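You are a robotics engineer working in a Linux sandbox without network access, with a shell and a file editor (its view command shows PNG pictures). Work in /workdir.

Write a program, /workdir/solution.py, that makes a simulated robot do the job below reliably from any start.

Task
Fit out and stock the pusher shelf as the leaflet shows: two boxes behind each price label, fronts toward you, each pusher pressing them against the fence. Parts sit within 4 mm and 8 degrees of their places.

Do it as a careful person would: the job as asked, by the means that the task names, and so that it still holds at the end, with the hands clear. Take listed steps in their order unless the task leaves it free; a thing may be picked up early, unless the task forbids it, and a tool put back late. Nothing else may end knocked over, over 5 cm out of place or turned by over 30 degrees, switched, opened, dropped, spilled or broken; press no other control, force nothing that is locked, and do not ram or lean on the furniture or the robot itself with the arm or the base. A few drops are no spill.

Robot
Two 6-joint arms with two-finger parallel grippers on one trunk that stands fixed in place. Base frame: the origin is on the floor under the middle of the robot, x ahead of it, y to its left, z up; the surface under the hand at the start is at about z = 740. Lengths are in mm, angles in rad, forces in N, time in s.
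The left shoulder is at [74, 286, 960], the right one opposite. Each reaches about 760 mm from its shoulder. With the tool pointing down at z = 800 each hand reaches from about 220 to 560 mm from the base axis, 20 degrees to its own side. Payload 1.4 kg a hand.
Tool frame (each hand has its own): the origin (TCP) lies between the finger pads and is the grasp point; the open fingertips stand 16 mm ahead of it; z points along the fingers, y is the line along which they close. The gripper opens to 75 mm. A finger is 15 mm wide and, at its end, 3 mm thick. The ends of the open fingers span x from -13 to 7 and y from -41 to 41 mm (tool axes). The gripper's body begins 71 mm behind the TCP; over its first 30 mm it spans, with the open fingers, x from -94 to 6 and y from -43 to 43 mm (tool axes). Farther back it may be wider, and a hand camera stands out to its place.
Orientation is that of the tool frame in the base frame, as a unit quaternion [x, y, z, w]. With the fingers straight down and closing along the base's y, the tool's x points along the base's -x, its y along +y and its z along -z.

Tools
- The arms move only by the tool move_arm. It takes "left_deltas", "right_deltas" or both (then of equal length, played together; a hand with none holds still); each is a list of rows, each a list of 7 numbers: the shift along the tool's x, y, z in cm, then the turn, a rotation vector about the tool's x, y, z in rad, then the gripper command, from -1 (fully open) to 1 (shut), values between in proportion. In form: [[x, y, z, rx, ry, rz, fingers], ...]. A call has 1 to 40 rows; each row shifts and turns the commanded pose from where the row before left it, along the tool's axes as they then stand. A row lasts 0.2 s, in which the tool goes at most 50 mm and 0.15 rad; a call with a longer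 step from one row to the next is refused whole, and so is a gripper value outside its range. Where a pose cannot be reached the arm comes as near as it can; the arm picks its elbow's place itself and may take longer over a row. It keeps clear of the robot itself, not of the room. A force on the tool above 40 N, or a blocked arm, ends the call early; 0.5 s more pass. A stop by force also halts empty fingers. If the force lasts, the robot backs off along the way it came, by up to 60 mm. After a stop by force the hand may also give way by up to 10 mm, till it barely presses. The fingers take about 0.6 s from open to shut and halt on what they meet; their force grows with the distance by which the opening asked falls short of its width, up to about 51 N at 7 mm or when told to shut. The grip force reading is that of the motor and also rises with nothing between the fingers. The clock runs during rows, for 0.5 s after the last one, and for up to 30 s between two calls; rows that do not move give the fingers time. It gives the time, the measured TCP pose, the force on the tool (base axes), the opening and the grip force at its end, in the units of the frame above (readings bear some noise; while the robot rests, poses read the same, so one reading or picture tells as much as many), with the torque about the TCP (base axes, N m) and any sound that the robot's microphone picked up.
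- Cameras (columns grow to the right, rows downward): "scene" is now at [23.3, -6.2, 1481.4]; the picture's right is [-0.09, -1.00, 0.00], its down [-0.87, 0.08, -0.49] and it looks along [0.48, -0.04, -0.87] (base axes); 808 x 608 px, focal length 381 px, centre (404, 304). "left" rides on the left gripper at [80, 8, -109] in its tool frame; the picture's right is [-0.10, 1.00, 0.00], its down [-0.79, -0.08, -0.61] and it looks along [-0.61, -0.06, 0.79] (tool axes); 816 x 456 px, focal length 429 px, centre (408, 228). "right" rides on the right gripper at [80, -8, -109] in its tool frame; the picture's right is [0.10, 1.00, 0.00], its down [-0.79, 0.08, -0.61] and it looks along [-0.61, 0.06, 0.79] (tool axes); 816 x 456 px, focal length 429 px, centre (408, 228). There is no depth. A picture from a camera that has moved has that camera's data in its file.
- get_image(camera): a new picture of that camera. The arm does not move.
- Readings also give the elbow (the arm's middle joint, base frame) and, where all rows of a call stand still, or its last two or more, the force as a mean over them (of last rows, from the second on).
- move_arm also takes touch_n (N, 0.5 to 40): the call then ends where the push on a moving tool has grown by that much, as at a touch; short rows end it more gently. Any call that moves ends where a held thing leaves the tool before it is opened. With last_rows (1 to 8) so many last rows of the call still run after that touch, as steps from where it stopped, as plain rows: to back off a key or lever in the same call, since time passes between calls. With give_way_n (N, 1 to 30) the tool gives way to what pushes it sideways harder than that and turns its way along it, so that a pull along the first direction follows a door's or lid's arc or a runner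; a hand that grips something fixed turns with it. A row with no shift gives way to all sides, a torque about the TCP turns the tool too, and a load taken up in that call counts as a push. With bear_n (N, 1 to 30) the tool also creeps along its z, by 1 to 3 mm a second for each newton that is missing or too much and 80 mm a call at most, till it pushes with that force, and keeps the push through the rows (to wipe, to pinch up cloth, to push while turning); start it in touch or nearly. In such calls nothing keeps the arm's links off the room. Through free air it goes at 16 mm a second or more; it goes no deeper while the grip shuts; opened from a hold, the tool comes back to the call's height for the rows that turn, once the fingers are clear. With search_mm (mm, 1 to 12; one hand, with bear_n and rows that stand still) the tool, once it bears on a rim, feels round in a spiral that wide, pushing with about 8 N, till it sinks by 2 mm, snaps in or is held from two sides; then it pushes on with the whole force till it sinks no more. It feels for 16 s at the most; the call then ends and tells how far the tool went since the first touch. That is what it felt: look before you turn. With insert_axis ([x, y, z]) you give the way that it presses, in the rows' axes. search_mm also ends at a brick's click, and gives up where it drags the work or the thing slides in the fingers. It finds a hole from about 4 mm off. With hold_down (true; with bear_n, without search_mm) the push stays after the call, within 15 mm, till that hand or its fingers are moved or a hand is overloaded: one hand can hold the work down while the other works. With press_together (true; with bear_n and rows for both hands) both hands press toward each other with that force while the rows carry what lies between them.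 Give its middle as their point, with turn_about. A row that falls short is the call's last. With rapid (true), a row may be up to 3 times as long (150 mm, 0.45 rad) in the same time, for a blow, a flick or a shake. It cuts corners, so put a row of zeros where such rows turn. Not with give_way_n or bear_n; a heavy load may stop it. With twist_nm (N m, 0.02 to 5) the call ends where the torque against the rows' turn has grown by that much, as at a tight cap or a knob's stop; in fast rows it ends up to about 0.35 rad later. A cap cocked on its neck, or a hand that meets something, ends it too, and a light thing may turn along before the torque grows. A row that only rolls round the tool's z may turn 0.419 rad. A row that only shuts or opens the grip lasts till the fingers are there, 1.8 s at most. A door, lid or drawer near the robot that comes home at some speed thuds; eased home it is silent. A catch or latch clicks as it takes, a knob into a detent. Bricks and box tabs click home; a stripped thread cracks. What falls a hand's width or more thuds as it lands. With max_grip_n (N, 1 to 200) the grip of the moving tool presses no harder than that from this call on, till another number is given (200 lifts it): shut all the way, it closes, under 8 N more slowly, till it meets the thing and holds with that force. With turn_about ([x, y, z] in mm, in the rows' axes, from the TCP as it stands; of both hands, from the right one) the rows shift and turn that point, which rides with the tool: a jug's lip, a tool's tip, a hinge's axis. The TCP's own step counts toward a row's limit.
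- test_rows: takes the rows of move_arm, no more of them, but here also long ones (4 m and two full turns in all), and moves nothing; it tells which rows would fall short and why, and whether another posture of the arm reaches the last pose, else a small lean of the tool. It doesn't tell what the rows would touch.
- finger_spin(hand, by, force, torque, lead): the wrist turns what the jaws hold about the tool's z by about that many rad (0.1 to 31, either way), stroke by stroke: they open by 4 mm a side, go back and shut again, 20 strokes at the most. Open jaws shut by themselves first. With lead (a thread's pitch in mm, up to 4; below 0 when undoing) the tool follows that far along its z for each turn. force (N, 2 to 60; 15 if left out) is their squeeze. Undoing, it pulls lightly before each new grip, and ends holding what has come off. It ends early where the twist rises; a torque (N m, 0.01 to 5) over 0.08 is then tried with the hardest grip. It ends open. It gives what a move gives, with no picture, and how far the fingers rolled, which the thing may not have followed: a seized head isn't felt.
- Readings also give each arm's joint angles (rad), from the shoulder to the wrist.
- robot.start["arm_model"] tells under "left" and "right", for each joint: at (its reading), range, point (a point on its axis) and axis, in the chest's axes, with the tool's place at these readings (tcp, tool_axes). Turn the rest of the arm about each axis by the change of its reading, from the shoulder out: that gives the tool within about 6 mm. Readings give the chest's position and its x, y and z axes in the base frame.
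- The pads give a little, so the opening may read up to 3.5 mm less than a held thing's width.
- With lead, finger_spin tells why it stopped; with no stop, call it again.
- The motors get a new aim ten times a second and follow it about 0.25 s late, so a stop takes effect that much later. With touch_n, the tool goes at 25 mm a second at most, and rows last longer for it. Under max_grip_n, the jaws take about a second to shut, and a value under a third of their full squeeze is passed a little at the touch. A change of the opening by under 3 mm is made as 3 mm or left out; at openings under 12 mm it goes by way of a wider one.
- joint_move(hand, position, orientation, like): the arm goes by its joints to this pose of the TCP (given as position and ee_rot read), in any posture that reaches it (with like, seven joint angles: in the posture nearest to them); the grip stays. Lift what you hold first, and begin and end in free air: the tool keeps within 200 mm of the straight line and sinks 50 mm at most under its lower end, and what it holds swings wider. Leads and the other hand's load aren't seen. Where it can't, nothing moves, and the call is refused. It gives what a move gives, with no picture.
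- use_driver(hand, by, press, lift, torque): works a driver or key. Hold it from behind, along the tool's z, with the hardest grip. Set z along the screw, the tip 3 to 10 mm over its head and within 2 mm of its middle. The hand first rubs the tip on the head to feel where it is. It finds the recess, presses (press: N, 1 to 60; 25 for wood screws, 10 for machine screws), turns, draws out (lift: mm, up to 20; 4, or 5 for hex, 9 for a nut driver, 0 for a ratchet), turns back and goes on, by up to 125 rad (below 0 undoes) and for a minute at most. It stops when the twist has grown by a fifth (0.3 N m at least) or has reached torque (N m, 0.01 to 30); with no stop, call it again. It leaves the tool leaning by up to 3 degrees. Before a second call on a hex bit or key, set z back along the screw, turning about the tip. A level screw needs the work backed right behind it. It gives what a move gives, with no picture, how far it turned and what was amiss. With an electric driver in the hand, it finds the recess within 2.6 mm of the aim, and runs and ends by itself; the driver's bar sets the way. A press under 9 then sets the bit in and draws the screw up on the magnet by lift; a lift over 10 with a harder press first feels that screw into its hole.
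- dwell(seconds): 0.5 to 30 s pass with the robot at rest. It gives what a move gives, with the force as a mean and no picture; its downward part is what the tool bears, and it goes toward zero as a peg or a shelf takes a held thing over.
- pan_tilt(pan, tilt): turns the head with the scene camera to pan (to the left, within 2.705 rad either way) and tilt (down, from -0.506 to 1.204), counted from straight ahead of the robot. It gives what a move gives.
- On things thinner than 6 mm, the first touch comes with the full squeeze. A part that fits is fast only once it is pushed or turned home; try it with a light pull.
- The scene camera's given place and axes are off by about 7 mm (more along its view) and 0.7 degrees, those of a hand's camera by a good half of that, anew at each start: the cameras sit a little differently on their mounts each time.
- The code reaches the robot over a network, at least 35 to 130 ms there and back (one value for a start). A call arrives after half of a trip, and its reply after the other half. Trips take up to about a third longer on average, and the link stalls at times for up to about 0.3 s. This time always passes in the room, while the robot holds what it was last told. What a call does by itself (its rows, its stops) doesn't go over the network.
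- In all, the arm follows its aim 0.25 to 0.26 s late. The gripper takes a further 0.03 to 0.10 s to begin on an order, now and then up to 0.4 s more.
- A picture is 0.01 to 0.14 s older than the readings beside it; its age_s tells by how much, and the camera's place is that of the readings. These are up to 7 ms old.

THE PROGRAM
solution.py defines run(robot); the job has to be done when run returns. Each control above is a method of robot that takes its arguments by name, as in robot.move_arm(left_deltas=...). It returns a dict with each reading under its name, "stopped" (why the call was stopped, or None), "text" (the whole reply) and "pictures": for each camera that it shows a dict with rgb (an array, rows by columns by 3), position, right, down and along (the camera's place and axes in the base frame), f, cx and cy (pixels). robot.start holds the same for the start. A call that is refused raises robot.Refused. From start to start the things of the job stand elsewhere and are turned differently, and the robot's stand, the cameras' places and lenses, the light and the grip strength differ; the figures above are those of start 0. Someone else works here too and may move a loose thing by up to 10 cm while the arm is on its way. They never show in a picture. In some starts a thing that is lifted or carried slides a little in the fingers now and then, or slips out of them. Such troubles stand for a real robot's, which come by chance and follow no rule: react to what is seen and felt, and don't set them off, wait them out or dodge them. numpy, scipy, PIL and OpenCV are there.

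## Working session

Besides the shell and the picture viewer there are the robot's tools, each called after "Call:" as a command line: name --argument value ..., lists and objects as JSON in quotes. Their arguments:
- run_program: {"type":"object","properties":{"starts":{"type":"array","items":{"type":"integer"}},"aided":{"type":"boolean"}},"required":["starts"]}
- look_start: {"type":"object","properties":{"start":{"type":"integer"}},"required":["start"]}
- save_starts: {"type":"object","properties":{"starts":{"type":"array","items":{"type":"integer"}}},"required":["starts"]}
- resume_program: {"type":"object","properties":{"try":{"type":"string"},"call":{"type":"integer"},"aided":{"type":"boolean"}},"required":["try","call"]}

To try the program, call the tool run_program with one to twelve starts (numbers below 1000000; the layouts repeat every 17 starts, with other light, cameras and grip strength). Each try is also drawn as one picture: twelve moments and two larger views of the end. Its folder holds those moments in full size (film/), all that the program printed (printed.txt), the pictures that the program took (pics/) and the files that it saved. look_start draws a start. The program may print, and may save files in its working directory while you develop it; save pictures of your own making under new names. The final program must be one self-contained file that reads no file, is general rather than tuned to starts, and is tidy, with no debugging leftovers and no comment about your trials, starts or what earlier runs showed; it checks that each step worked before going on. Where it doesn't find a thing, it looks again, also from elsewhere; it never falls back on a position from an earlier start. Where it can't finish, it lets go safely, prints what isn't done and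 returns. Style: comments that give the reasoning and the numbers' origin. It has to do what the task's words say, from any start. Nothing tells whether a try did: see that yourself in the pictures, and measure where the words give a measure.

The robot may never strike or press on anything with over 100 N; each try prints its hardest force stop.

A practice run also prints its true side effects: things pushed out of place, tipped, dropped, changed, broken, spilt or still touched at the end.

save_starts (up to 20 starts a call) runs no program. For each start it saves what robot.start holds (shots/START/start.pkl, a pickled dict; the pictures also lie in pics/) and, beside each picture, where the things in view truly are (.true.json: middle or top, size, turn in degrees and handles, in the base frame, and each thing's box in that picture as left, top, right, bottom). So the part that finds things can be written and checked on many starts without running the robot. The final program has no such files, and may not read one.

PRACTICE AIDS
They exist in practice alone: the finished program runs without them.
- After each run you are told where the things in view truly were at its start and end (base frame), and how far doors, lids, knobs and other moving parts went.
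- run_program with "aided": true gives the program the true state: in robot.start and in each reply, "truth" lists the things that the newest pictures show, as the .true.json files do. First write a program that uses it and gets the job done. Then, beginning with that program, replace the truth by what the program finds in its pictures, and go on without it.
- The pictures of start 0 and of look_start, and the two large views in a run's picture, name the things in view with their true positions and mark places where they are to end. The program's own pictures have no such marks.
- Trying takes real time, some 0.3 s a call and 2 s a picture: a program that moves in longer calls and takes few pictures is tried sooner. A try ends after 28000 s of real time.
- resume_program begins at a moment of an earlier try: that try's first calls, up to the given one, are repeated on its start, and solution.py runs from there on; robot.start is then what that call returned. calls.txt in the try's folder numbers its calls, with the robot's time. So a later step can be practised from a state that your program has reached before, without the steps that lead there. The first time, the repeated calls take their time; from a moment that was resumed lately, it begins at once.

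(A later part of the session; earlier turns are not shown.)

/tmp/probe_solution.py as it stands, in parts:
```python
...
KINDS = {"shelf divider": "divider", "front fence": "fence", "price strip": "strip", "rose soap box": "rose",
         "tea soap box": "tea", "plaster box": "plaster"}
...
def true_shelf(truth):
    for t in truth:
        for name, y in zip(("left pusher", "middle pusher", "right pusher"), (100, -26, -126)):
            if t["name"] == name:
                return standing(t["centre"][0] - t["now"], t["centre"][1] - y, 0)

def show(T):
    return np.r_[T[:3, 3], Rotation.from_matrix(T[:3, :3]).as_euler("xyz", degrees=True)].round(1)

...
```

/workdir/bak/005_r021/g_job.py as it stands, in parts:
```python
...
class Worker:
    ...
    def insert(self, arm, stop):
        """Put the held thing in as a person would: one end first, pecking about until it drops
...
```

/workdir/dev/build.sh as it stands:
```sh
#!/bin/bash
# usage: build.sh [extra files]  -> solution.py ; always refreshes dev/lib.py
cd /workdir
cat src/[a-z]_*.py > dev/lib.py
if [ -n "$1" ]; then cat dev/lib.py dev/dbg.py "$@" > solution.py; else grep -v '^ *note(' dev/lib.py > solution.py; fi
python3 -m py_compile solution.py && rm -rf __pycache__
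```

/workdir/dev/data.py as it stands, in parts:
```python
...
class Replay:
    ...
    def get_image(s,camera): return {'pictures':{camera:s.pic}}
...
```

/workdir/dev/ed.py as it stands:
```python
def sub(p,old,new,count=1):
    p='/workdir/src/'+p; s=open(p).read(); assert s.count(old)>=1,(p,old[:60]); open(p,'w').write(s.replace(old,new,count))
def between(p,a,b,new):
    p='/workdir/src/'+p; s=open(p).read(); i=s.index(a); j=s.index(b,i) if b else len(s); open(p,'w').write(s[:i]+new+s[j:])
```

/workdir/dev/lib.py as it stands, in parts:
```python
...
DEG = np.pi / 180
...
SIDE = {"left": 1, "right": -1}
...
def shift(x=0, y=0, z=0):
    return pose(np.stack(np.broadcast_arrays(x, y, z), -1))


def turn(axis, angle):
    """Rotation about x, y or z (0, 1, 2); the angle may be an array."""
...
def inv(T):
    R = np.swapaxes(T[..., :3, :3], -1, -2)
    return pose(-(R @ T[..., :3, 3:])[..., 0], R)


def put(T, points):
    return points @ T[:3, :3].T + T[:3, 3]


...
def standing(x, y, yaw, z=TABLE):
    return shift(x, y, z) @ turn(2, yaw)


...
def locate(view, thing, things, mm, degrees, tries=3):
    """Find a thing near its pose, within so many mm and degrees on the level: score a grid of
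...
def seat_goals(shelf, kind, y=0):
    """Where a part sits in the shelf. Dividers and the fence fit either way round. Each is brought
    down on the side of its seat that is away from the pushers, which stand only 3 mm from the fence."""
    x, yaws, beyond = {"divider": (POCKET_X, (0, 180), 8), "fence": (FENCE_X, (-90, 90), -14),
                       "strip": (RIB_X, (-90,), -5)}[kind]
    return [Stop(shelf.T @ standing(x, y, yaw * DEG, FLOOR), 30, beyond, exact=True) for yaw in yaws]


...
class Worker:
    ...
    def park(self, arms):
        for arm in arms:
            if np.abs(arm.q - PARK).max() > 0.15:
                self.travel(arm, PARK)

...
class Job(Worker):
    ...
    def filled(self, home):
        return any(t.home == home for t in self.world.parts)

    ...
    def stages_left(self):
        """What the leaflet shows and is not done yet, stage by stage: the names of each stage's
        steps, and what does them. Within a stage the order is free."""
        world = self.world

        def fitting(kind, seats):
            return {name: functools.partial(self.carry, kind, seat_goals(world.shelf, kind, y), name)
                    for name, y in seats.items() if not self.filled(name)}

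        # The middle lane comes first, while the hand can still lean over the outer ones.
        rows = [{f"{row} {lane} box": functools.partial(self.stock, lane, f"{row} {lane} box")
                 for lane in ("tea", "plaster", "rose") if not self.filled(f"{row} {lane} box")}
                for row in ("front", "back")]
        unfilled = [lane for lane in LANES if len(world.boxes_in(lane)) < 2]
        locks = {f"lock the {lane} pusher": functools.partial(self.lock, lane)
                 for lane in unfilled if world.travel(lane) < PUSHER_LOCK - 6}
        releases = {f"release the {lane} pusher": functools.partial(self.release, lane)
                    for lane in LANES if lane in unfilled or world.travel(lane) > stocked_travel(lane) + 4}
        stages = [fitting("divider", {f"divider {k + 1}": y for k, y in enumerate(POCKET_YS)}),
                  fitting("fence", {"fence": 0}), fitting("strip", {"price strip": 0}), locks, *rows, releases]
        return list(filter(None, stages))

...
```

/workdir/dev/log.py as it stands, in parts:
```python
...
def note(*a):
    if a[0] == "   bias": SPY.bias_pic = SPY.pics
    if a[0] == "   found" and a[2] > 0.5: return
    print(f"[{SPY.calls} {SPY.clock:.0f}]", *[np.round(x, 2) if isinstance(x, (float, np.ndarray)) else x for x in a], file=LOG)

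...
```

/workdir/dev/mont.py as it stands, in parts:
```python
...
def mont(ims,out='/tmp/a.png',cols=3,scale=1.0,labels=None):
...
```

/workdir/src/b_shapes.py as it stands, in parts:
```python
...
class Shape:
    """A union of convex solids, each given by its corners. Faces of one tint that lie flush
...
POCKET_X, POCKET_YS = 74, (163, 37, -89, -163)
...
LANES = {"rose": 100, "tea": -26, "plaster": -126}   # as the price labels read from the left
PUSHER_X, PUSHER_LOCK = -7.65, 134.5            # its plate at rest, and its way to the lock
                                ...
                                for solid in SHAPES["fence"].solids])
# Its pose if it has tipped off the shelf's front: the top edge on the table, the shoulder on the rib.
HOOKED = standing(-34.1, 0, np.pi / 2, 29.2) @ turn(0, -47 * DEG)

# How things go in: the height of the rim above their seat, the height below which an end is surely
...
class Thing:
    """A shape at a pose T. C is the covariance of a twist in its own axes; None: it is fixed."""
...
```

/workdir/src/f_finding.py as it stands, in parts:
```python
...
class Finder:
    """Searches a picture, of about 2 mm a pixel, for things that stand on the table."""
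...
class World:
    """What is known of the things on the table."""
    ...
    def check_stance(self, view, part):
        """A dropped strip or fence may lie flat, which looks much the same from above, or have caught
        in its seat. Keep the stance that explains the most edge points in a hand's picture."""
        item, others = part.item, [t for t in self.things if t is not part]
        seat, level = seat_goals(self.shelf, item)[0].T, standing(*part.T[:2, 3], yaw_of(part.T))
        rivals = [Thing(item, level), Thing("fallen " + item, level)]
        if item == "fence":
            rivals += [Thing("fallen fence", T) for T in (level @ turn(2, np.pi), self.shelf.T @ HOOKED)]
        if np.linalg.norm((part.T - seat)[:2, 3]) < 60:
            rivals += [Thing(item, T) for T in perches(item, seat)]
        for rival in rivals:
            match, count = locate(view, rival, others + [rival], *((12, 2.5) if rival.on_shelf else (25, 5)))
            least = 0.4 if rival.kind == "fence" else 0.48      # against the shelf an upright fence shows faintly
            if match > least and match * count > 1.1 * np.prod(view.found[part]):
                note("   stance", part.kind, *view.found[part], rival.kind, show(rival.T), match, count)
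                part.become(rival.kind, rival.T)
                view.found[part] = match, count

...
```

```bash
cd /workdir; ls runs | tail -15; ls runs/073_start238 runs/073_start238/film; cat runs/073_start238/printed.txt | head -30; sed -n 305,325p runs/073_start238/calls.txt; ls runs/073_start238/pics | tail -40; cat dev/mont.py; cat src/c_vision.py | sed -n 150,290p
```

```text
070_start172
071_start172
072_start172
073_start238
073_start239
073_start240
073_start241
073_start242
073_start243
073_start244
073_start245
073_start246
073_start247
073_start248
073_start249
runs/073_start238:
calls.txt
film
film.png
pics
printed.txt
solution.py

runs/073_start238/film:
00_0s.png
01_65s.png
02_106s.png
03_173s.png
04_271s.png
05_389s.png
06_494s.png
07_659s.png
08_805s.png
09_962s.png
10_1106s.png
11_1280s.png
fence: the fence has slipped out of the fingers
fence: the fingers missed
fence: the fence is not where it was
fence: the fence is not where it was
looking round: not found standing on the table: fence
fence: the fence is not where it was
looking round: not found standing on the table: fence
fence: the fence is not where it was
fence: the fence is not where it was
looking round: not found standing on the table: fence
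Not done: fence, price strip, lock the rose pusher, lock the tea pusher, lock the plaster pusher, front tea box, front plaster box, front rose box, back tea box, back plaster box, back rose box, release the rose pusher, release the tea pusher, release the plaster pusher
305 485.0 s move_arm
306 485.9 s move_arm
307 486.7 s move_arm
308 487.9 s move_arm
309 488.8 s move_arm
310 491.1 s move_arm
311 491.9 s move_arm
312 493.7 s move_arm
313 494.4 s move_arm
314 494.5 s get_image
315 500.4 s move_arm
316 501.1 s move_arm
317 501.9 s move_arm
318 501.9 s get_image
319 510.6 s move_arm
320 511.4 s move_arm
321 512.1 s move_arm
322 512.2 s get_image
323 522.0 s move_arm
324 524.9 s move_arm
325 525.7 s move_arm
578_scene.json
578_scene.png
581_right.json
581_right.png
584_right.json
584_right.png
590_left.json
590_left.png
593_left.json
593_left.png
600_scene.json
600_scene.png
603_right.json
603_right.png
606_right.json
606_right.png
610_right.json
610_right.png
614_right.json
614_right.png
617_right.json
617_right.png
623_left.json
623_left.png
628_right.json
628_right.png
633_left.json
633_left.png
638_right.json
638_right.png
642_right.json
642_right.png
648_left.json
648_left.png
654_right.json
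654_right.png
661_left.json
661_left.png
667_right.json
667_right.png
import pickle,sys,numpy as np
from PIL import Image,ImageDraw
def mont(ims,out='/tmp/a.png',cols=3,scale=1.0,labels=None):
    ims=[Image.fromarray(i) if isinstance(i,np.ndarray) else i for i in ims]
    ims=[i.resize((int(i.width*scale),int(i.height*scale)),Image.LANCZOS) for i in ims]
    w=max(i.width for i in ims);h=max(i.height for i in ims)
    W=Image.new('RGB',(w*min(cols,len(ims)),h*((len(ims)+cols-1)//cols)))
    for k,i in enumerate(ims):
        W.paste(i,((k%cols)*w,(k//cols)*h))
        if labels: ImageDraw.Draw(W).text(((k%cols)*w+3,(k//cols)*h+3),str(labels[k]),fill=(255,255,0))
    W.save(out)
            J[:, :6] = -np.c_[slope, np.cross(P, slope)]
            if thing.C is not None:
                at, own = 6 * free.index(thing), slope @ M[:3, :3]
                J[:, at:at + 6] = np.c_[own, np.cross(X, own)]
            # Points on one edge share their errors, so a long edge counts less than its points.
            trust = 1 / (2 + np.bincount(edge)[edge] / 10)
            parts.append((J, uv, n, trust, 2 * k + thing.shape.lengthwise[edge]))
        J, uv, n, trust, group = (np.concatenate(column) for column in zip(*parts))
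        offset, strength = view.steps(uv, n, int(2 * width + 2))
        moved = np.concatenate([untwist(inv(T) @ b.T) for T, b in zip(starts, free)])
        x, each = np.zeros(size), np.arange(len(J))
        for _ in range(5):
            match = strength * np.exp(-0.5 * ((offset - (J @ x)[:, None]) / width) ** 2)
            best = match.argmax(1)
            weighted = J.T * (match[each, best] * trust / width ** 2)
            H = weighted @ J + prior
            x = np.linalg.solve(H, weighted @ offset[each, best] - prior @ moved)
        for k, b in enumerate(free):
            b.T = b.T @ twist(x[6 * k:6 * k + 6])
    C = np.linalg.inv(H)
    for k, b in enumerate(free):
        b.C = C[6 * k:6 * k + 6, 6 * k:6 * k + 6]
    # A thing that lies off along its length still matches on its long edges, so they and the
    # others are rated apart. A group of very few points takes the rating of all.
    sums, counts = (np.bincount(group, w, 2 * len(used)).reshape(-1, 2) for w in (match[each, best], None))
    mean = sums.sum(1) / np.maximum(counts.sum(1), 1)
    return np.sqrt(((sums + 3 * mean[:, None]) / (counts + 3)).prod(1)), counts.sum(1)


def aim_camera(view, used, things, reach, rolls, tries=5):
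    """Fit a camera whose pose is too uncertain for `fit` alone: slide the expected edges over the
    picture by up to `reach` pixels at several rolls, and refine the best few places."""
    found = [view.edges(t, things, 12) for t in used]
    X = np.vstack([put(t.T, f[1]) for t, f in zip(used, found)])
    direction = doubled(np.vstack([f[3] for f in found]))
    if len(X) < 10:
        return 0.0
    T0, C0, pad = view.T, view.C, reach + 80
    field = np.pad(view.edge_field(2.5), ((pad, pad), (pad, pad), (0, 0)))
    depth, places = np.median(put(inv(T0), X)[:, 2]), []
    for roll in rolls:
        view.T = T0 @ turn(2, roll * DEG)
        at = view.pixels(X).round().astype(int).clip(-70, view.size + 70) + pad
        score = sum(field[v - reach:v + reach + 1:3, u - reach:u + reach + 1:3] @ d
                    for (u, v), d in zip(at, direction)).astype(np.float32)
        for j, i in np.argwhere(score == cv2.dilate(score, np.ones((3, 3)))):
            du, dv = (3 * i - reach) / view.f, (3 * j - reach) / view.f
            # The camera is off both in place and in direction; let each explain a part.
            step = np.r_[-0.3 * depth * du, -0.3 * depth * dv, 0, 0.65 * dv, -0.65 * du, 0]
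            places.append((score[j, i], view.T @ twist(step)))
    results = []
    for _, T in sorted(places, key=lambda p: -p[0])[:tries]:
        view.T, view.C = T, C0
        match, counts = fit(view, used, things, (5, 3, 2, 1.2, 0.7))
        results.append((match @ counts / max(counts.sum(), len(X)), view.T))
    match, view.T = max(results, key=lambda r: r[0])
    view.C = C0
    return match


def locate(view, thing, things, mm, degrees, tries=3):
    """Find a thing near its pose, within so many mm and degrees on the level: score a grid of
    poses, and fit the best few. The camera stays. Returns the match and the number of points."""
    T0, camera = thing.T, (view.T, view.C)
    _, X, _, n, _ = view.edges(thing, things, 8)
    if len(X) < 8:
        return 0.0, 0
    pixel = np.median(put(inv(view.T) @ T0, X)[:, 2]) / view.f
    step = max(2 * pixel, mm / 9)
    shifts = np.arange(-mm, mm + 0.1, step)
    angles = np.linspace(-degrees, degrees, 2 * int(degrees * DEG * thing.shape.high[0] / step) + 3) * DEG
    grid = np.meshgrid(shifts, shifts, angles, indexing="ij")
    poses = pose(T0[:3, 3]) @ standing(*grid, 0) @ pose(R=T0[:3, :3])
    uv = view.pixels(put_all(poses, X))
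    u, v = np.moveaxis(uv.round().astype(int).clip(0, view.size - 1), -1, 0)
    score = (view.edge_field(0.6 * step / pixel)[v, u] * doubled(n)).sum(-1).mean(-1)
    score -= 0.02 * (grid[0] ** 2 + grid[1] ** 2) / mm ** 2
    peaks = np.flatnonzero(score == maximum_filter(score, 3))
    results = []
    for k in peaks[np.argsort(-score.flat[peaks])[:tries]]:
        thing.T, thing.C = poses.reshape(-1, 4, 4)[k], spread((mm / 2, mm / 2, 0), (0, 0, degrees / 2))
        view.T, view.C = camera
        match, counts = fit(view, [thing], things, (2.5, 1.5, 1, 0.7), expected={thing: T0})
        results.append((match[0] * min(1, counts[0] * 6 / (len(X) * 8)), counts[0], thing.T))
    view.T, view.C = camera
    match, count, thing.T = max(results, key=lambda r: r[0])
    return match, count


class Likeness:
    """How a thing looks in the fingers as it is taken, to follow it if it slides. It is seen almost
    edge on and printed lines run close to its edges, which would mislead a fit of its shape.
    All poses are in the tool's axes."""

    BLURS = (4, 2, 0.8)
    FREEDOM = np.array([10, 0.5, 10, 0.5 * DEG, 10 * DEG, 0.5 * DEG])     # the pads leave it three ways to go

    def __init__(self, view, seat, shape, grip, opening):
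        self.view, self.grip = view, grip
        view.T = seat
        view.hidden = view.cover(hand_solids(opening)[6:8], 4)
        grown = [put(grip, solid + 0.7 * np.sign(solid - solid.mean(0))) for solid in shape.solids]
        uv = 2.0 * np.random.default_rng(0).permutation(np.indices(view.size // 2).T.reshape(-1, 2))
        in_sight = [Thing("held", pose(), shape=Shape(solids)) for solids in (grown, finger_solids(opening))]
        depth, _, surface = view.cast(uv, in_sight)
        on = np.flatnonzero((surface == 0) & view.shows(uv))[:3000]
        self.points = seat[:3, 3] + view.rays(uv[on]) * depth[on, None]
        self.fields = self.fields_of(view)

    def fields_of(self, view):
        view.hidden = self.view.hidden
        return [view.edge_field(blur) for blur in self.BLURS]

    def seen(self, field, slides, count=None):
        """For each slide, the field at the thing's points, as one vector of unit length."""
        values = sample(field, self.view.pixels(put_all(slides, self.points[:count]))).reshape(len(slides), -1)
        return values / (np.linalg.norm(values, axis=1, keepdims=True) + 1e-6)

    def polish(self, fields, slide):
        """Gauss-Newton steps toward the likest slide near this one. Returns its likeness and it."""
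        u, nudges, pull = untwist(slide) / self.FREEDOM, np.tile([0.02, 0.2], 3), 0.06 ** 2
        for old, new in zip(self.fields[1:], fields[1:]):
            wanted = self.seen(old, pose()[None])[0]
            for _ in range(6):
                trials = u + np.vstack([np.zeros(6), np.diag(nudges), -np.diag(nudges)])
                values = self.seen(new, np.array([twist(v * self.FREEDOM) for v in trials]))
                J = (values[1:7] - values[7:]) / (2 * nudges[:, None])
                u = u + np.linalg.solve(J @ J.T + pull * np.eye(6), 1.3 * J @ (wanted - values[0]) - pull * u)
        return values[0] @ wanted - pull / 2 * u @ u, twist(u * self.FREEDOM)

    def follow(self, view):
        """How alike the thing looks in a later picture (0 to 1), and its pose there."""
        fields, grid = self.fields_of(copy.copy(view)), np.mgrid[-12:13:2, -8:21:2, -44:45:2]
        slides = (shift(grid[0], 0, grid[1]) @ turn(1, grid[2] * DEG)).reshape(-1, 4, 4)
        wanted = self.seen(self.fields[0], pose()[None], 400)[0]
        score = in_parts(lambda part: self.seen(fields[0], part, 400) @ wanted, slides)
        score = score.reshape(grid.shape[1:]) - 0.001 * np.linalg.norm(grid, axis=0)
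        peaks = np.flatnonzero(score == maximum_filter(score, 3))
        starts = [pose(), *slides[peaks[np.argsort(-score.flat[peaks])[:2]]]]
        likeness, slide = max((self.polish(fields, start) for start in starts), key=lambda r: r[0])
        return likeness, twist(untwist(slide) * [1, 0, 1, 0, 1, 0]) @ self.grip
```

```bash
cd /workdir; ls runs/073_start238/pics | grep png | awk -F_ '$1>=310 && $1<=400' | tr '\n' ' '; echo; ls runs/073_start249/pics | grep png | awk -F_ '$1>=395 && $1<=480' | tr '\n' ' '; cat runs/073_start249/printed.txt; sed -n 1,150p src/c_vision.py; cat dev/data.py; cat dev/stance3.py
```

```text
315_right.png 323_scene.png 326_right.png 330_right.png 333_right.png 350_scene.png 354_right.png 358_right.png 365_left.png 368_left.png 374_scene.png 377_right.png 380_right.png 385_right.png 391_scene.png 394_right.png 397_right.png 
395_left.png 406_scene.png 409_left.png 413_left.png 416_left.png 421_left.png 424_left.png 427_left.png 432_right.png 439_left.png 446_right.png 452_left.png 456_left.png 462_right.png 469_left.png 475_right.png fence: the fence has slipped out of the fingers
looking round: not found standing on the table: fence
looking round: not found standing on the table: fence
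looking round: not found standing on the table: fence
Not done: fence, price strip, lock the rose pusher, lock the tea pusher, lock the plaster pusher, front tea box, front plaster box, front rose box, back tea box, back plaster box, back rose box, release the rose pusher, release the tea pusher, release the plaster pusher


# ------------------------------------------------------------------ matching edges in pictures

def sample(image, uv):
    """An image's values at an array of pixel places."""
    flat = uv.reshape(-1, 2).astype(np.float32)
    grid = np.resize(flat, (len(flat) // 1024 + 1, 1024, 2))    # remap limits its map's sides
    found = cv2.remap(image, grid, None, cv2.INTER_CUBIC, borderMode=cv2.BORDER_REPLICATE)
    return found.reshape(-1, image.shape[2])[:len(flat)].reshape(uv.shape[:-1] + image.shape[2:])


class View:
    """A picture, its camera's pose T with covariance C, and a mask of what the robot hides."""

    def __init__(self, picture):
        self.rgb = picture["rgb"]
        self.image = cv2.GaussianBlur(self.rgb.astype(np.float32), (0, 0), 0.6)
        self.f, self.centre = picture["f"], np.array([picture["cx"], picture["cy"]]) - 0.5
        u, _, v = np.linalg.svd(np.array([picture[k] for k in ("right", "down", "along")]).T)
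        self.given = pose(picture["position"], u @ v)
        self.T, self.C = self.given, spread(6, 0.6)
        self.size = np.array(self.rgb.shape[1::-1])
        self.hidden = np.zeros(self.rgb.shape[:2], bool)

    def halved(self):
        half = copy.copy(self)
        half.image = cv2.resize(self.image, None, fx=0.5, fy=0.5, interpolation=cv2.INTER_AREA)
        half.f, half.centre, half.size = self.f / 2, self.centre / 2 - 0.25, self.size // 2
        half.hidden = self.hidden[::2, ::2].copy()
        return half

    def pixels(self, points):
        P = put(inv(self.T), points)
        return self.centre + self.f * P[..., :2] / np.maximum(P[..., 2:], 1)

    def rays(self, uv):
        return np.c_[(uv - self.centre) / self.f, np.ones(len(uv))] @ self.T[:3, :3].T

    def on_level(self, uv, z):
        rays = self.rays(uv)
        return self.T[:3, 3] + rays * ((z - self.T[2, 3]) / np.minimum(rays[:, 2:], -1e-3))

    def shows(self, uv):
        ok = (uv > 4).all(-1) & (uv < self.size - 5).all(-1)
        ok[ok] = ~self.hidden[uv[ok][:, 1].astype(int), uv[ok][:, 0].astype(int)]
        return ok

    def cover(self, solids, margin=0):
        """Mask of the pixels that convex solids (corners in base axes) cover."""
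        mask = np.zeros(self.hidden.shape, np.uint8)
        for corners in solids:
            P = put(inv(self.T), corners)
            front, back = P[P[:, 2] >= 8], P[P[:, 2] < 8]
            if len(front):
                share = (front[:, None, 2:] - 8) / (front[:, None, 2:] - back[:, 2:])
                P = np.vstack([front, (front[:, None] + share * (back - front[:, None])).reshape(-1, 3)])
                uv = self.centre + self.f * P[:, :2] / P[:, 2:]
                cv2.fillConvexPoly(mask, cv2.convexHull(uv.round().astype(np.int32)), 1)
        return cv2.dilate(mask, np.ones((2 * margin + 1,) * 2)) > 0

    def cast(self, uv, things):
        """Depth, surface normal and surface number of what each pixel shows."""
        rays = self.rays(uv)
        depth, normal, surface = np.full(len(uv), 1e5), np.zeros((len(uv), 3)), np.full(len(uv), -1)
        for k, thing in enumerate(things):
            R = thing.T[:3, :3]
            d, face = thing.shape.hit((self.T[:3, 3] - thing.T[:3, 3]) @ R, rays @ R)
            m = d < depth
            depth[m], normal[m] = d[m], thing.shape.planes[face[m], :3] @ R.T
            surface[m] = 2 * k + thing.shape.tint[face[m]]
        return depth, normal, surface

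    def edges(self, thing, things, gap=6):
        """Points on the visible edges of a thing: edge number, place in the thing's axes,
        pixel, and the edge's normal in the picture (pointing outward on the outline)."""
        A, B = (thing.shape.corners[thing.shape.edges[:, k]] for k in (0, 1))
        M = inv(self.T) @ thing.T
        scale = self.f / np.maximum(put(M, (A + B) / 2)[:, 2], 100)
        count = np.clip(np.linalg.norm(B - A, axis=1) * scale / gap + 0.5, 0, 200).astype(int)
        edge = np.repeat(np.arange(len(count)), count)
        share = (np.arange(len(edge)) - np.repeat(np.cumsum(count) - count, count) + 0.5) / count[edge]
        X = A[edge] + (B - A)[edge] * share[:, None]
        P, along = put(M, X), (B - A)[edge] @ M[:3, :3].T
        z = np.maximum(P[:, 2:], 1)
        uv = self.centre + self.f * P[:, :2] / z
        tangent = along[:, :2] - P[:, :2] / z * along[:, 2:]
        length = np.linalg.norm(tangent, axis=1, keepdims=True) + 1e-9
        n = tangent[:, ::-1] * [-1, 1] / length
        ok = (z[:, 0] > 30) & self.shows(uv) & ((length * self.f / z)[:, 0] > 4)
        edge, X, z, uv, n = edge[ok], X[ok], z[ok, 0], uv[ok], n[ok]
        # An edge shows where the rays just beside it meet different surfaces, one of them at it.
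        (d1, n1, s1), (d2, n2, s2) = (self.cast(uv + k * n, things) for k in (-0.03, 0.03))
        ok = np.abs(np.minimum(d1, d2) - z) < 0.6 + 0.002 * z
        ok &= (s1 != s2) | ((n1 * n2).sum(1) < 0.95) | (np.abs(d1 - d2) > 4)
        n = n * np.where(d1 > d2, -1, 1)[:, None]
        twins = np.unique(np.c_[uv[ok] / 2, 2 * n[ok] ** 2].round(), axis=0, return_index=True)[1]
        ok = np.nonzero(ok)[0][np.sort(twins)]
        return edge[ok], X[ok], uv[ok], n[ok], np.abs(d1 - d2)[ok] > 1e4

    def steps(self, uv, n, reach):
        """Brightness steps along each normal: their offsets, and strengths from 0 to 1."""
        k = np.arange(-reach - 1.5, reach + 1.6, 0.5)
        line = uv[:, None] + k[:, None] * n[:, None]
        beside = (n[:, ::-1] * [1, -1])[:, None]
        profile = sum(sample(self.image, line + a * beside) for a in (-3, -1.5, 0, 1.5, 3)) / 5
        # The root evens out light and shade; a change of hue counts more than one of brightness.
        root = 22 * np.sqrt(np.maximum(profile, 1))
        change = root[:, 2:] - root[:, :-2]
        slope = np.hypot(change.mean(2), 2.5 * change.std(2))
        a, b, c = slope[:, :-2], slope[:, 1:-1], slope[:, 2:]
        peak = (b > a) & (b >= c) & (b > 2)         # grain alone gives steps of about 1
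        offset = k[2:-2] + 0.25 * peak * (a - c) / np.minimum(a - 2 * b + c, -1e-6)
        return offset, peak * b / (b + 5)

    def edge_field(self, blur):
        """Per pixel, the doubled direction of the brightness slope, saturating with its size."""
        root = np.sqrt(np.maximum(self.image, 0))
        gx, gy = (cv2.Sobel(root, cv2.CV_32F, *order) / 8 for order in ((1, 0), (0, 1)))
        xx, yy, xy = ((a * b).mean(2) for a, b in ((gx, gx), (gy, gy), (gx, gy)))
        field = np.dstack([xx - yy, 2 * xy]) / (xx + yy + 0.2 ** 2)[..., None]
        field[self.hidden] = 0
        return cv2.GaussianBlur(field, (0, 0), blur)


def doubled(n):
    return np.stack([n[..., 0] ** 2 - n[..., 1] ** 2, 2 * n[..., 0] * n[..., 1]], -1)


def fit(view, used, things, widths=(4, 2.5, 1.5, 1, 0.7), outline_only=False, expected={}):
    """Move the camera and the loose things among `used`, as far as their covariances allow, until
    their edges lie on the picture's. Each round looks for steps within a narrower width (pixels).
    Updates poses and covariances; returns for each thing how well its edges match (0 to 1) and
    how many points of them show. `expected` holds poses to stay near, if not those to start from."""
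    free = [view] + [t for t in used if t.C is not None]
    starts, size = [expected.get(b, b.T) for b in free], 6 * len(free)
    prior = np.zeros((size, size))
    for k, b in enumerate(free):
        prior[6 * k:6 * k + 6, 6 * k:6 * k + 6] = np.linalg.inv(b.C + spread(1e-3, 1e-4))
    for width in widths:
        parts = []
        for k, thing in enumerate(used):
            edge, X, uv, n, outline = view.edges(thing, things)
            if outline_only:
                edge, X, uv, n = edge[outline], X[outline], uv[outline], n[outline]
            M = inv(view.T) @ thing.T
            P = put(M, X)
            slope = view.f / P[:, 2:] * np.c_[n, -(n * P[:, :2]).sum(1) / P[:, 2]]
            J = np.zeros((len(X), size))
            J[:, :6] = -np.c_[slope, np.cross(P, slope)]
import sys,pickle,glob,json,re
sys.path.insert(0,'/workdir/dev')
exec(open('/workdir/dev/lib.py').read()+open('/workdir/dev/dbg.py').read())
from layouts import *
from mont import mont
SH={0:(456,-50),1:(506,100),2:(406,50),3:(456,-50),4:(456,0),5:(506,50),6:(456,-100),7:(506,0),8:(406,-50),9:(406,0),10:(506,-100),11:(506,50),12:(406,0),13:(356,-50),14:(456,100),15:(406,50),16:(506,0)}
def note(*a): pass
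def picture(path):
    d=json.load(open(path[:-4]+'.json')); d['rgb']=np.array(Image.open(path).convert('RGB')); return d
def sets():
    for d in sorted(glob.glob('/workdir/runs/*')):
        if int(d.split('/')[-1][:3])<12: continue
        f=sorted(glob.glob(d+'/pics/*_scene.png'),key=lambda p:int(p.split('/')[-1].split('_')[0]))
        if len(f)>1:
            s=int(d.split('start')[1]); yield s,d,picture(f[1])
def truth_world(s):
    tr=layout(s%17); shelf=Thing('shelf',standing(*SH[s%17],0))
    return shelf,[Thing('pusher',shelf.T@shift(PUSHER_X,y)) for y in LANES.values()],true_things(tr)
def load_world(path):
    d=pickle.load(open(path,'rb')); w=World.__new__(World)
    w.shelf,w.leaflet,w.ground=Thing('shelf',d['shelf']),Thing('leaflet',d['leaflet']),d['ground']
    w.pushers={k:Thing('pusher',T) for k,T in d['pushers'].items()}; w.parts=[]
    for kind,T,home,fk in d['parts']:
        t=Thing(kind,T); t.home,t.inspected=home,fk; w.parts.append(t)
    return w,d
def surveys(run):
    """(call, state file, picture file) of each survey of a run"""
    return [(int(s[-8:-4]),s,p) for s,p in zip(sorted(glob.glob(run+'/s[0-9]*.pkl')),sorted(glob.glob(run+'/pics/*_scene.png'),key=lambda p:int(p.split('/')[-1].split('_')[0]))[1:])]

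class Replay:
    def __init__(s,n): s.start=FakeRobot(n).start; s.pic=None
    def get_image(s,camera): return {'pictures':{camera:s.pic}}
def load_arms(d,n):
    r=Replay(n%17); arms=[Arm(r,k) for k in SIDE]
    for a,st in zip(arms,d['arms']): a.__dict__.update({k:v for k,v in st.items() if k!='mishaps'})
    return r,arms
exec(open('/workdir/dev/stance2.py').read().split("if __name__")[0])
for run,l,v,t,things in cases(sys.argv[1]):
    shelf=things[0]; others=[u for u in things if u is not t]
    tr=[u for u in l['truth'] or [] if KINDS.get(u['name'])=='fence']
    if not tr or tr[0]['tilt']>3: continue
    c=put(inv(l['frame']@shelf.T),np.array(tr[0]['centre']))
    if c[2]>30: continue
    level=standing(*t.T[:2,3],yaw_of(t.T))
    rivals=[Thing("fence",level),Thing("fallen fence",level),Thing("fallen fence",level@turn(2,np.pi)),Thing("fallen fence",shelf.T@HOOKED)]
    seat=seat_goals(shelf,"fence")[0].T
    if np.linalg.norm((t.T-seat)[:2,3])<60: rivals+=[Thing("fence",T) for T in perches("fence",seat)]
    out=[]; t0=time.process_time()
    for r in rivals:
        m,n=locate(v,r,others+[r],*((12,2.5) if r.on_shelf else (25,5)))
        out.append(f"{m:.2f}/{m*n:3.0f}")
    f=l['found'][l['wanted']] if 'found' in l else None
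    print(run[-12:],l['call'],t.kind,f if f is None else f"{f[0]:.2f}/{f[0]*f[1]:3.0f}",'|',*out,c.round(),f"{time.process_time()-t0:.1f}s")
```

```bash
cd /workdir; python3 -c "
import sys; sys.path.insert(0,'dev')
from mont import *
r='runs/073_start238/pics/'; s='runs/073_start249/pics/'
f=[r+'326_right.png',r+'330_right.png',r+'333_right.png',r+'354_right.png',s+'409_left.png',s+'413_left.png']
mont([Image.open(x) for x in f],cols=2,labels=[x[-25:] for x in f])
"; cat dev/stance2.py; cat dev/dbg.py
```

```text
exec(open('/workdir/dev/feet.py').read().split("def cases")[0])
def cases(pattern):
    for run in sorted(glob.glob(pattern)):
        pics=sorted([p for p in glob.glob(run+'/pics/*.png') if not p.split('/')[-1].startswith('000')],key=lambda p:int(p.split('/')[-1].split('_')[0]))
        for l in looks(run):
            if l['wanted'] is None or not l['before'][l['wanted']][0].endswith('fence') or l['reach']!=25 or l['before'][l['wanted']][2]: continue
            things=[Thing(b[0],T) for b,T in zip(l['before'],l['after'])]
            v=View(picture(pics[l['pic']-1])); v.T=l['T']; v.C=l['C']
            v.hidden=v.cover([put(v.T@inv(l['arm']['mount']@twist(l['arm']['x'][18:])),s) for s in hand_solids(l['arm']['opening'])[:8]],4)
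            yield run,l,v,things[l['wanted']],things
if __name__=='__main__':
  ims=[]
  for run,l,v,t,things in cases(sys.argv[1]):
    shelf=things[0]; others=[u for u in things if u is not t]
    tr=[u for u in l['truth'] or [] if KINDS.get(u['name'])=='fence']
    if not tr: continue
    tr=tr[0]; c=put(inv(l['frame']@shelf.T),np.array(tr['centre']))
    if c[2]<30 and tr['tilt']<100: continue
    wall=shelf.T@standing(-27,0,-np.pi/2,DECK); seat=shelf.T@standing(FENCE_X,0,-np.pi/2,DECK)
    out=[]
    for kind,T,mm in [("fence",seat,12),("fence",wall,12),("fallen fence",shelf.T@HOOKED,12),("fence",shelf.T@standing(c[0],c[1],tr['yaw']*DEG,DECK),3)]:
        r=Thing(kind,T); m,n=locate(v,r,others+[r],mm,mm/4.8)
        d=show(inv(shelf.T)@r.T)
        out.append(f"{m:.2f}/{n:3d}({d[0]:3.0f},{d[1]:3.0f},{d[5]:3.0f})")
    print(run[-9:],l['call'],*out,c.round(),tr['yaw'],tr['tilt'])
    if tr['tilt']==0 and len(ims)<6: ims.append(overlay(v,[shelf,r],others+[r],k=1))
  Image.fromarray(np.vstack([np.hstack(ims[k:k+2]) for k in range(0,6,2)])).save('pics/a.png')


# ================================================================== development aids
import pickle, time
from PIL import Image
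np.set_printoptions(precision=2, suppress=True, linewidth=200)
KINDS = {"shelf divider": "divider", "front fence": "fence", "price strip": "strip", "rose soap box": "rose",
         "tea soap box": "tea", "plaster box": "plaster"}

def overlay(view, used, things=None, k=2, flip=False, hidden=False):
    rgb = view.rgb.copy()
    if hidden:
        rgb[view.hidden] //= 2
    im = cv2.resize(rgb, None, fx=k, fy=k, interpolation=cv2.INTER_CUBIC)
    for t in used:
        uv = view.edges(t, things or used, 4)[2]
        for u, v in uv:
            cv2.circle(im, (int(round(((u + .5) * k - .5) * 16)), int(round(((v + .5) * k - .5) * 16))), 10, (255, 0, 0), -1, cv2.LINE_AA, 4)
    return im[::-1, ::-1].copy() if flip else im

def true_things(truth):
    out = []
    for t in truth:
        if t["name"] in KINDS:
            kind = KINDS[t["name"]]
            yaw = (t["yaw"] + (90 if kind == "divider" else 0)) * DEG
            out.append(Thing(kind, standing(*t["centre"][:2], yaw, t["foot_top_z"][0])))
    return out

def true_shelf(truth):
    for t in truth:
        for name, y in zip(("left pusher", "middle pusher", "right pusher"), (100, -26, -126)):
            if t["name"] == name:
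                return standing(t["centre"][0] - t["now"], t["centre"][1] - y, 0)

def show(T):
    return np.r_[T[:3, 3], Rotation.from_matrix(T[:3, :3]).as_euler("xyz", degrees=True)].round(1)

def tw(T):
    v = untwist(T)
    return np.r_[v[:3], v[3:] / DEG].round(2)


def true_leaflet(truth, shelf):
    for t in truth:
        if t["name"] == "leaflet":
            return Thing("leaflet", standing(*t["centre"][:2], t["yaw"] * DEG))
    return Thing("leaflet", shelf.T @ standing(315, 0, -np.pi / 2, 0))
```

View /tmp/a.png

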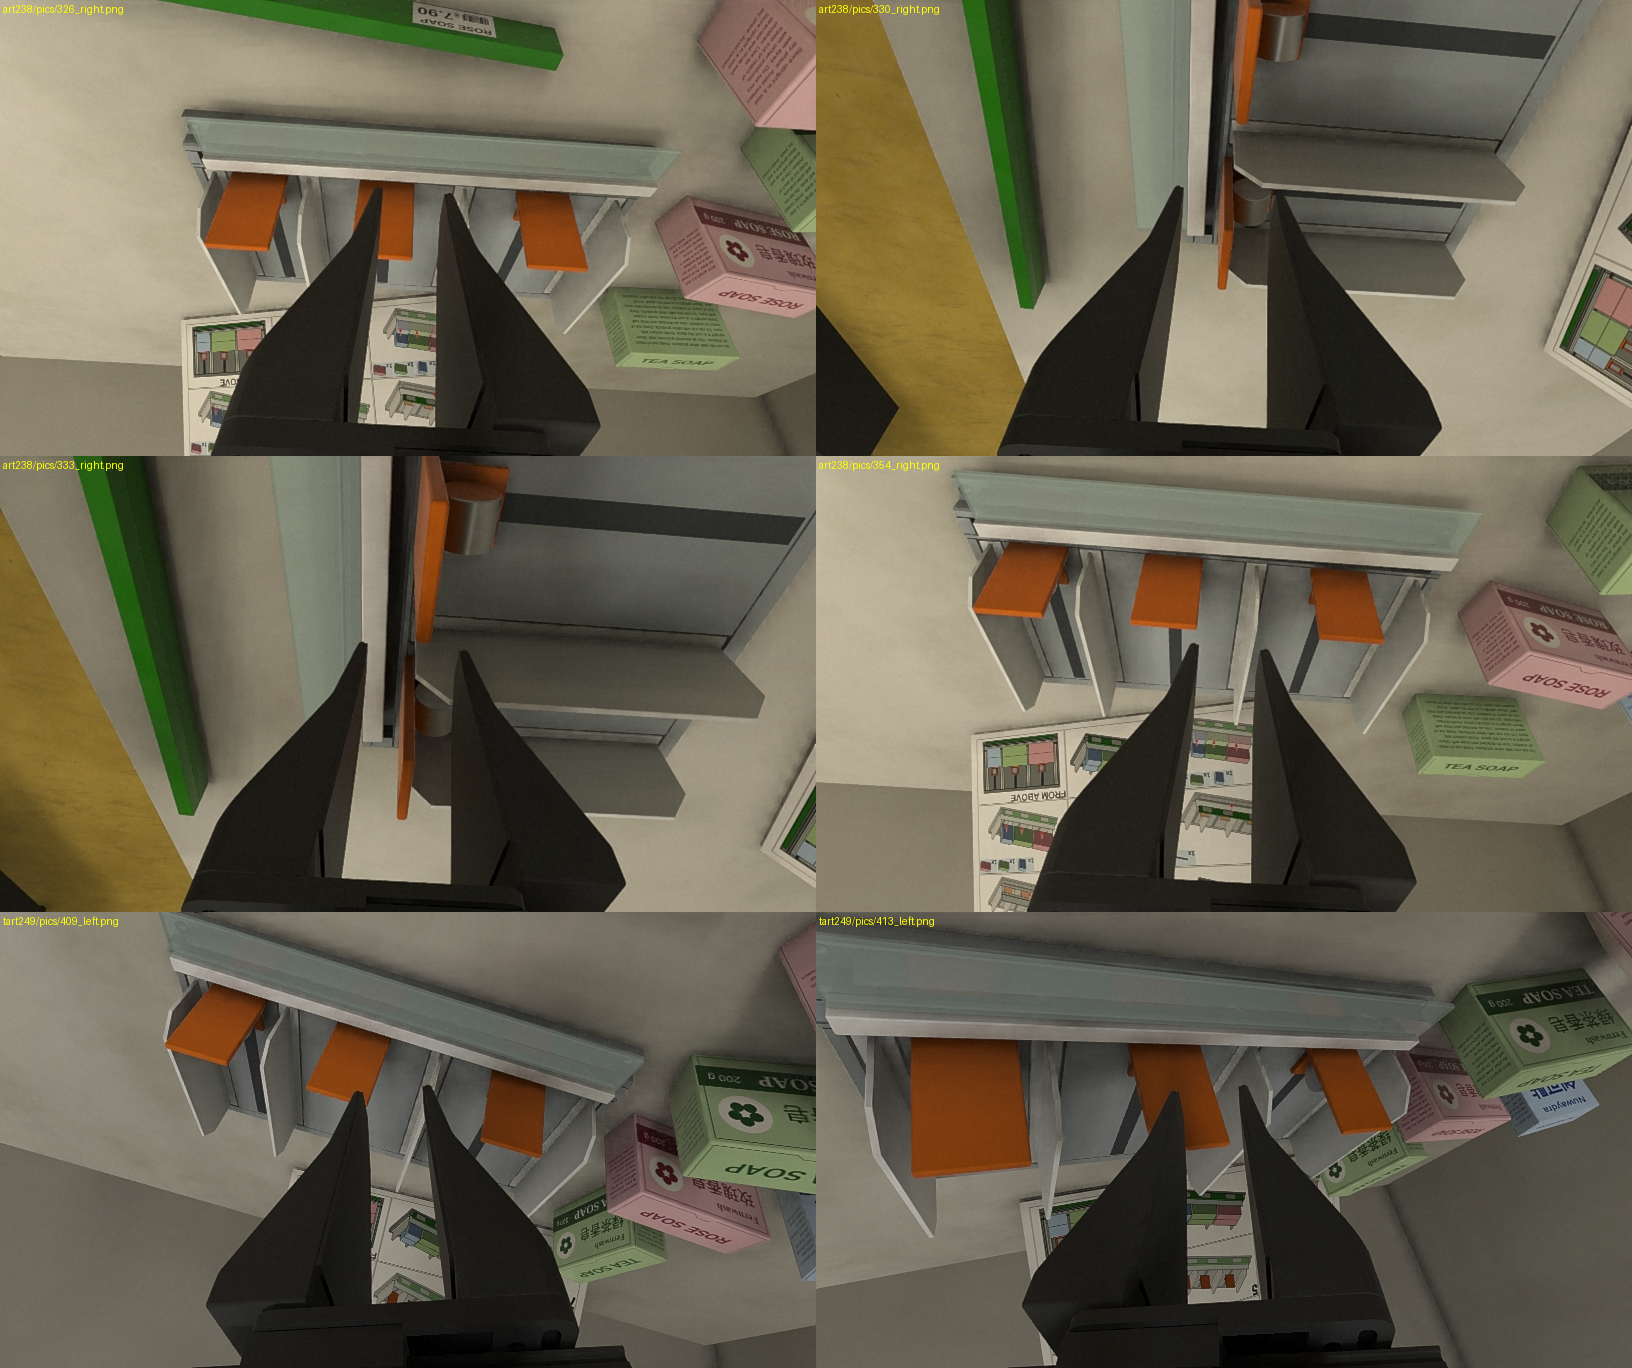

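```bash
cd /workdir; cat > /tmp/e.py <<'EOF'
exec(open('dev/ed.py').read())
sub('b_shapes.py', """# Its pose if it has tipped off the shelf's front: the top edge on the table, the shoulder on the rib.
HOOKED = standing(-34.1, 0, np.pi / 2, 29.2) @ turn(0, -47 * DEG)
""", """# Its poses on the shelf's front: level, with the plate on the rib and the foot on the wall behind it;
# and tipped off from there, with the top edge on the table and the shoulder on the rib.
LEVEL = standing(-27, 0, np.pi / 2, 21.9) @ turn(0, 7 * DEG)
HOOKED = standing(-34.1, 0, np.pi / 2, 29.2) @ turn(0, -47 * DEG)
""")
sub('f_finding.py', """            rivals += [Thing("fallen fence", T) for T in (level @ turn(2, np.pi), self.shelf.T @ HOOKED)]
""", """            rivals += [Thing("fallen fence", T) for T in (level @ turn(2, np.pi), *self.shelf.T @ [LEVEL, HOOKED])]
""")
sub('f_finding.py', """            least = 0.4 if rival.kind == "fence" else 0.48 """, """            note("      rival", rival.kind, show(inv(self.shelf.T) @ rival.T), match, count)
            least = 0.4 if rival.kind == "fence" else 0.48 """)
EOF
python3 /tmp/e.py
cat > dev/afterslip.py <<'EOF'

# ---- for a try resumed with the dividers in and the fence just dropped on the shelf's front
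class Done(Exception): pass
DROPPED_AT = True
_winit = World.__init__
def winit(self, finder):
    _winit(self, finder)
    for k, y in enumerate(POCKET_YS):
        t = Thing("divider", seat_goals(self.shelf, "divider", y)[0].T); t.home = f"divider {k + 1}"; t.inspected = True; self.parts.append(t)
    if DROPPED_AT: self.parts.append(Thing("fence", self.shelf.T @ standing(-33, 0, -np.pi / 2, 0)))
World.__init__ = winit
def shelf(self):
    s = true_shelf(SPY.truth); best = None
    for dx in (-10, 0, 10):
        for dy in (-10, 0, 10):
            T = standing(round((s[0, 3] - 6) / 50) * 50 + 6 + dx, round(s[1, 3] / 50) * 50 + dy, 0); sh = Thing("shelf", T)
            rest = [Thing("pusher", T @ shift(PUSHER_X, y)) for y in LANES.values()]
            rest += [Thing("divider", seat_goals(sh, "divider", y)[0].T) for y in POCKET_YS]
            whole = Thing("shelf", T, shape=Shape([put(inv(T) @ t.T, c) for t in [sh] + rest for c in t.shape.solids]))
            m = locate(self.view, whole, [whole], 6, 3)[0]
            if not best or m > best[0]: best = m, whole.T
    return Thing("shelf", best[1])
Finder.shelf = shelf
def truth_of(job, item):
    job.park(job.arms); job.robot.get_image(camera="scene")
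    S = SPY.frame @ job.world.shelf.T
    return [((np.array(t["centre"]) - S[:3, 3]).round().tolist(), t["yaw"], t["tilt"]) for t in SPY.truth or [] if KINDS.get(t["name"]) == item]
_look = Job.look_round
def look_round(self):
    _look(self)
    print(SPY.calls, "fence", [(t.kind, show(inv(self.world.shelf.T) @ t.T).round().tolist()) for t in self.world.parts if t.item == "fence"], truth_of(self, "fence"))
Job.look_round = look_round
_attempt = Job.attempt
FAILS = [0]
def attempt(self, name, action):
    ok = _attempt(self, name, action)
    FAILS[0] += not ok
    if FAILS[0] > 3 or self.filled("fence") or SPY.calls > 450: print("end", truth_of(self, "fence")); raise Done
    return ok
Job.attempt = attempt
_run1 = run
def run(robot):
    robot.start["pictures"] = {n: robot.get_image(camera=n)["pictures"][n] for n in SIDE}
    with contextlib.suppress(Done): _run1(robot)
EOF
dev/build.sh dev/log.py dev/afterslip.py; sed -n 396,408p runs/073_start249/calls.txt
```

```text
396 680.2 s move_arm
397 683.7 s move_arm
398 684.5 s move_arm
399 685.2 s move_arm
400 685.3 s get_image
401 689.2 s move_arm
402 690.0 s move_arm
403 690.7 s move_arm
404 694.4 s move_arm
405 695.2 s move_arm
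406 696.0 s move_arm
407 696.0 s get_image
408 700.0 s move_arm
```

Call:
resume_program --try "073_start238" --call 321 --aided true

```text
start 238: the program crashed; ended at 518 s after 8 calls; force stops 0; side effects: none; picture: runs/074_start238/film.png
truly, at the start (base frame, mm): shelf divider middle [461.0, -290.0, 773.0], turned -95.0 degrees; shelf divider middle [360.0, -353.0, 773.0], turned -80.0 degrees; shelf divider middle [430.0, -412.0, 773.0], turned -87.0 degrees; shelf divider middle [427.0, -508.0, 773.0], turned -80.0 degrees; front fence middle [381.0, -72.0, 763.0], turned -89.0 degrees; rose soap box middle [302.0, 168.0, 781.0], turned -88.0 degrees; rose soap box middle [491.0, 240.0, 781.0], turned -101.0 degrees; tea soap box middle [377.0, 250.0, 781.0], turned -82.0 degrees; tea soap box middle [641.0, 254.0, 781.0], turned 92.0 degrees; plaster box middle [431.0, 363.0, 785.0], turned -84.0 degrees; plaster box middle [555.0, 397.0, 785.0], turned -116.0 degrees; price strip middle [314.0, -143.0, 755.0], turned -95.0 degrees; right pusher middle [456.0, -176.0, 788.0], slid to -0.0 (shut 0.0, open 135.0); middle pusher middle [456.0, -76.0, 788.0], slid to -0.0 (shut 0.0, open 135.0); left pusher middle [456.0, 50.0, 788.0], slid to -0.0 (shut 0.0, open 135.0)
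truly, at the end (base frame, mm): shelf divider middle [530.0, -13.0, 783.0], turned -90.0 degrees; shelf divider middle [530.0, -213.0, 783.0], turned -90.0 degrees; shelf divider middle [530.0, -139.0, 783.0], turned -90.0 degrees; shelf divider middle [530.0, 113.0, 783.0], turned -90.0 degrees; front fence middle [411.0, -42.0, 769.0], turned -89.0 degrees; rose soap box middle [302.0, 168.0, 781.0], turned -88.0 degrees; rose soap box middle [491.0, 240.0, 781.0], turned -101.0 degrees; tea soap box middle [377.0, 250.0, 781.0], turned -82.0 degrees; tea soap box middle [641.0, 254.0, 781.0], turned 92.0 degrees; plaster box middle [431.0, 363.0, 785.0], turned -84.0 degrees; plaster box middle [555.0, 397.0, 785.0], turned -116.0 degrees; price strip middle [314.0, -143.0, 755.0], turned -95.0 degrees
truly, parts that move: right pusher slides from 0 (shut) to 135 (open) mm: -0 at the start, -0 to -0 on the way, -0 at the end; middle pusher slides from 0 (shut) to 135 (open) mm: -0 at the start, -0 to -0 on the way, -0 at the end; left pusher slides from 0 (shut) to 135 (open) mm: -0 at the start, -0 to -0 on the way, -0 at the end
real 3 cpu 1 calls 6
Traceback (most recent call last):
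  File "solution.py", line 2567, in run
    with contextlib.suppress(Done): _run1(robot)
                                    ~~~~~^^^^^^^
  File "solution.py", line 2499, in run
    _run(SPY)
    ~~~~^^^^^
  File "solution.py", line 2364, in run
    job.work()
    ~~~~~~~~^^
  File "solution.py", line 2346, in work
    self.find_shelf()
    ~~~~~~~~~~~~~~~^^
  File "solution.py", line 2307, in find_shelf
    self.survey()
    ~~~~~~~~~~~^^
  File "solution.py", line 2522, in survey3
    return _survey3(self)
  File "solution.py", line 2512, in survey2
    view = _survey2(self)
  File "solution.py", line 2473, in survey
    view = _survey(self)
  File "solution.py", line 2295, in survey
    self.world = self.world or World(finder)
                               ~~~~~^^^^^^^^
  File "solution.py", line 2530, in winit
    _winit(self, finder)
    ~~~~~~^^^^^^^^^^^^^^
  File "solution.py", line 1566, in __init__
    self.shelf = finder.shelf()
                 ~~~~~~~~~~~~^^
  File "solution.py", line 2539, in shelf
    T = standing(round((s[0, 3] - 6) / 50) * 50 + 6 + dx, round(s[1, 3] / 50) * 50 + dy, 0); sh = Thing("shelf", T)
                        ~^^^^^^
TypeError: 'NoneType' object is not subscriptable
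```

```bash
cd /workdir; python3 - <<'EOF'
s=open('dev/afterslip.py').read()
s=s.replace("s = true_shelf(SPY.truth); best = None","c = np.mean([t['centre'] for t in SPY.truth if KINDS.get(t['name']) == 'divider'], 0); s = shift(c[0] - 74, c[1] + 13); best = None")
open('dev/afterslip.py','w').write(s)
EOF
dev/build.sh dev/log.py dev/afterslip.py
```

```text
(no output)
```

Call:
resume_program --try "073_start238" --call 321 --aided true

```text
start 238: the program ran to its end; ended at 795 s after 151 calls; force stops 0; side effects: none; picture: runs/075_start238/film.png
truly, at the start (base frame, mm): shelf divider middle [461.0, -290.0, 773.0], turned -95.0 degrees; shelf divider middle [360.0, -353.0, 773.0], turned -80.0 degrees; shelf divider middle [430.0, -412.0, 773.0], turned -87.0 degrees; shelf divider middle [427.0, -508.0, 773.0], turned -80.0 degrees; front fence middle [381.0, -72.0, 763.0], turned -89.0 degrees; rose soap box middle [302.0, 168.0, 781.0], turned -88.0 degrees; rose soap box middle [491.0, 240.0, 781.0], turned -101.0 degrees; tea soap box middle [377.0, 250.0, 781.0], turned -82.0 degrees; tea soap box middle [641.0, 254.0, 781.0], turned 92.0 degrees; plaster box middle [431.0, 363.0, 785.0], turned -84.0 degrees; plaster box middle [555.0, 397.0, 785.0], turned -116.0 degrees; price strip middle [314.0, -143.0, 755.0], turned -95.0 degrees; right pusher middle [456.0, -176.0, 788.0], slid to -0.0 (shut 0.0, open 135.0); middle pusher middle [456.0, -76.0, 788.0], slid to -0.0 (shut 0.0, open 135.0); left pusher middle [456.0, 50.0, 788.0], slid to -0.0 (shut 0.0, open 135.0)
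truly, at the end (base frame, mm): shelf divider middle [530.0, -13.0, 783.0], turned -90.0 degrees; shelf divider middle [530.0, -213.0, 783.0], turned -90.0 degrees; shelf divider middle [530.0, -139.0, 783.0], turned -90.0 degrees; shelf divider middle [530.0, 113.0, 783.0], turned -90.0 degrees; front fence middle [411.0, -42.0, 769.0], turned -89.0 degrees; rose soap box middle [302.0, 168.0, 781.0], turned -88.0 degrees; rose soap box middle [491.0, 240.0, 781.0], turned -101.0 degrees; tea soap box middle [377.0, 250.0, 781.0], turned -82.0 degrees; tea soap box middle [641.0, 254.0, 781.0], turned 92.0 degrees; plaster box middle [431.0, 363.0, 785.0], turned -84.0 degrees; plaster box middle [555.0, 397.0, 785.0], turned -116.0 degrees; price strip middle [314.0, -143.0, 755.0], turned -95.0 degrees
truly, parts that move: right pusher slides from 0 (shut) to 135 (open) mm: -0 at the start, -0 to -0 on the way, -0 at the end; middle pusher slides from 0 (shut) to 135 (open) mm: -0 at the start, -0 to -0 on the way, -0 at the end; left pusher slides from 0 (shut) to 135 (open) mm: -0 at the start, -0 to 0.1 on the way, -0 at the end
74 fence [('fallen fence', [-30.0, 7.0, 22.0, 7.0, -0.0, 91.0])] [([-45.0, 8.0, 29.0], -89.0, 86)]
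fence: the fingers met something
107 fence [('fallen fence', [-29.0, 8.0, 22.0, 7.0, -0.0, 91.0])] [([-45.0, 8.0, 29.0], -89.0, 86)]
fence: the fingers met something
138 fence [('fallen fence', [-27.0, 7.0, 22.0, 7.0, -0.0, 91.0])] [([-45.0, 8.0, 29.0], -89.0, 86)]
fence: no room to stand the fence up
145 fence [('fallen fence', [-27.0, 7.0, 22.0, 7.0, -0.0, 91.0])] [([-45.0, 8.0, 29.0], -89.0, 86)]
fence: no room to stand the fence up
end [([-45.0, 8.0, 29.0], -89.0, 86)]
real 186 cpu 105 calls 149
```

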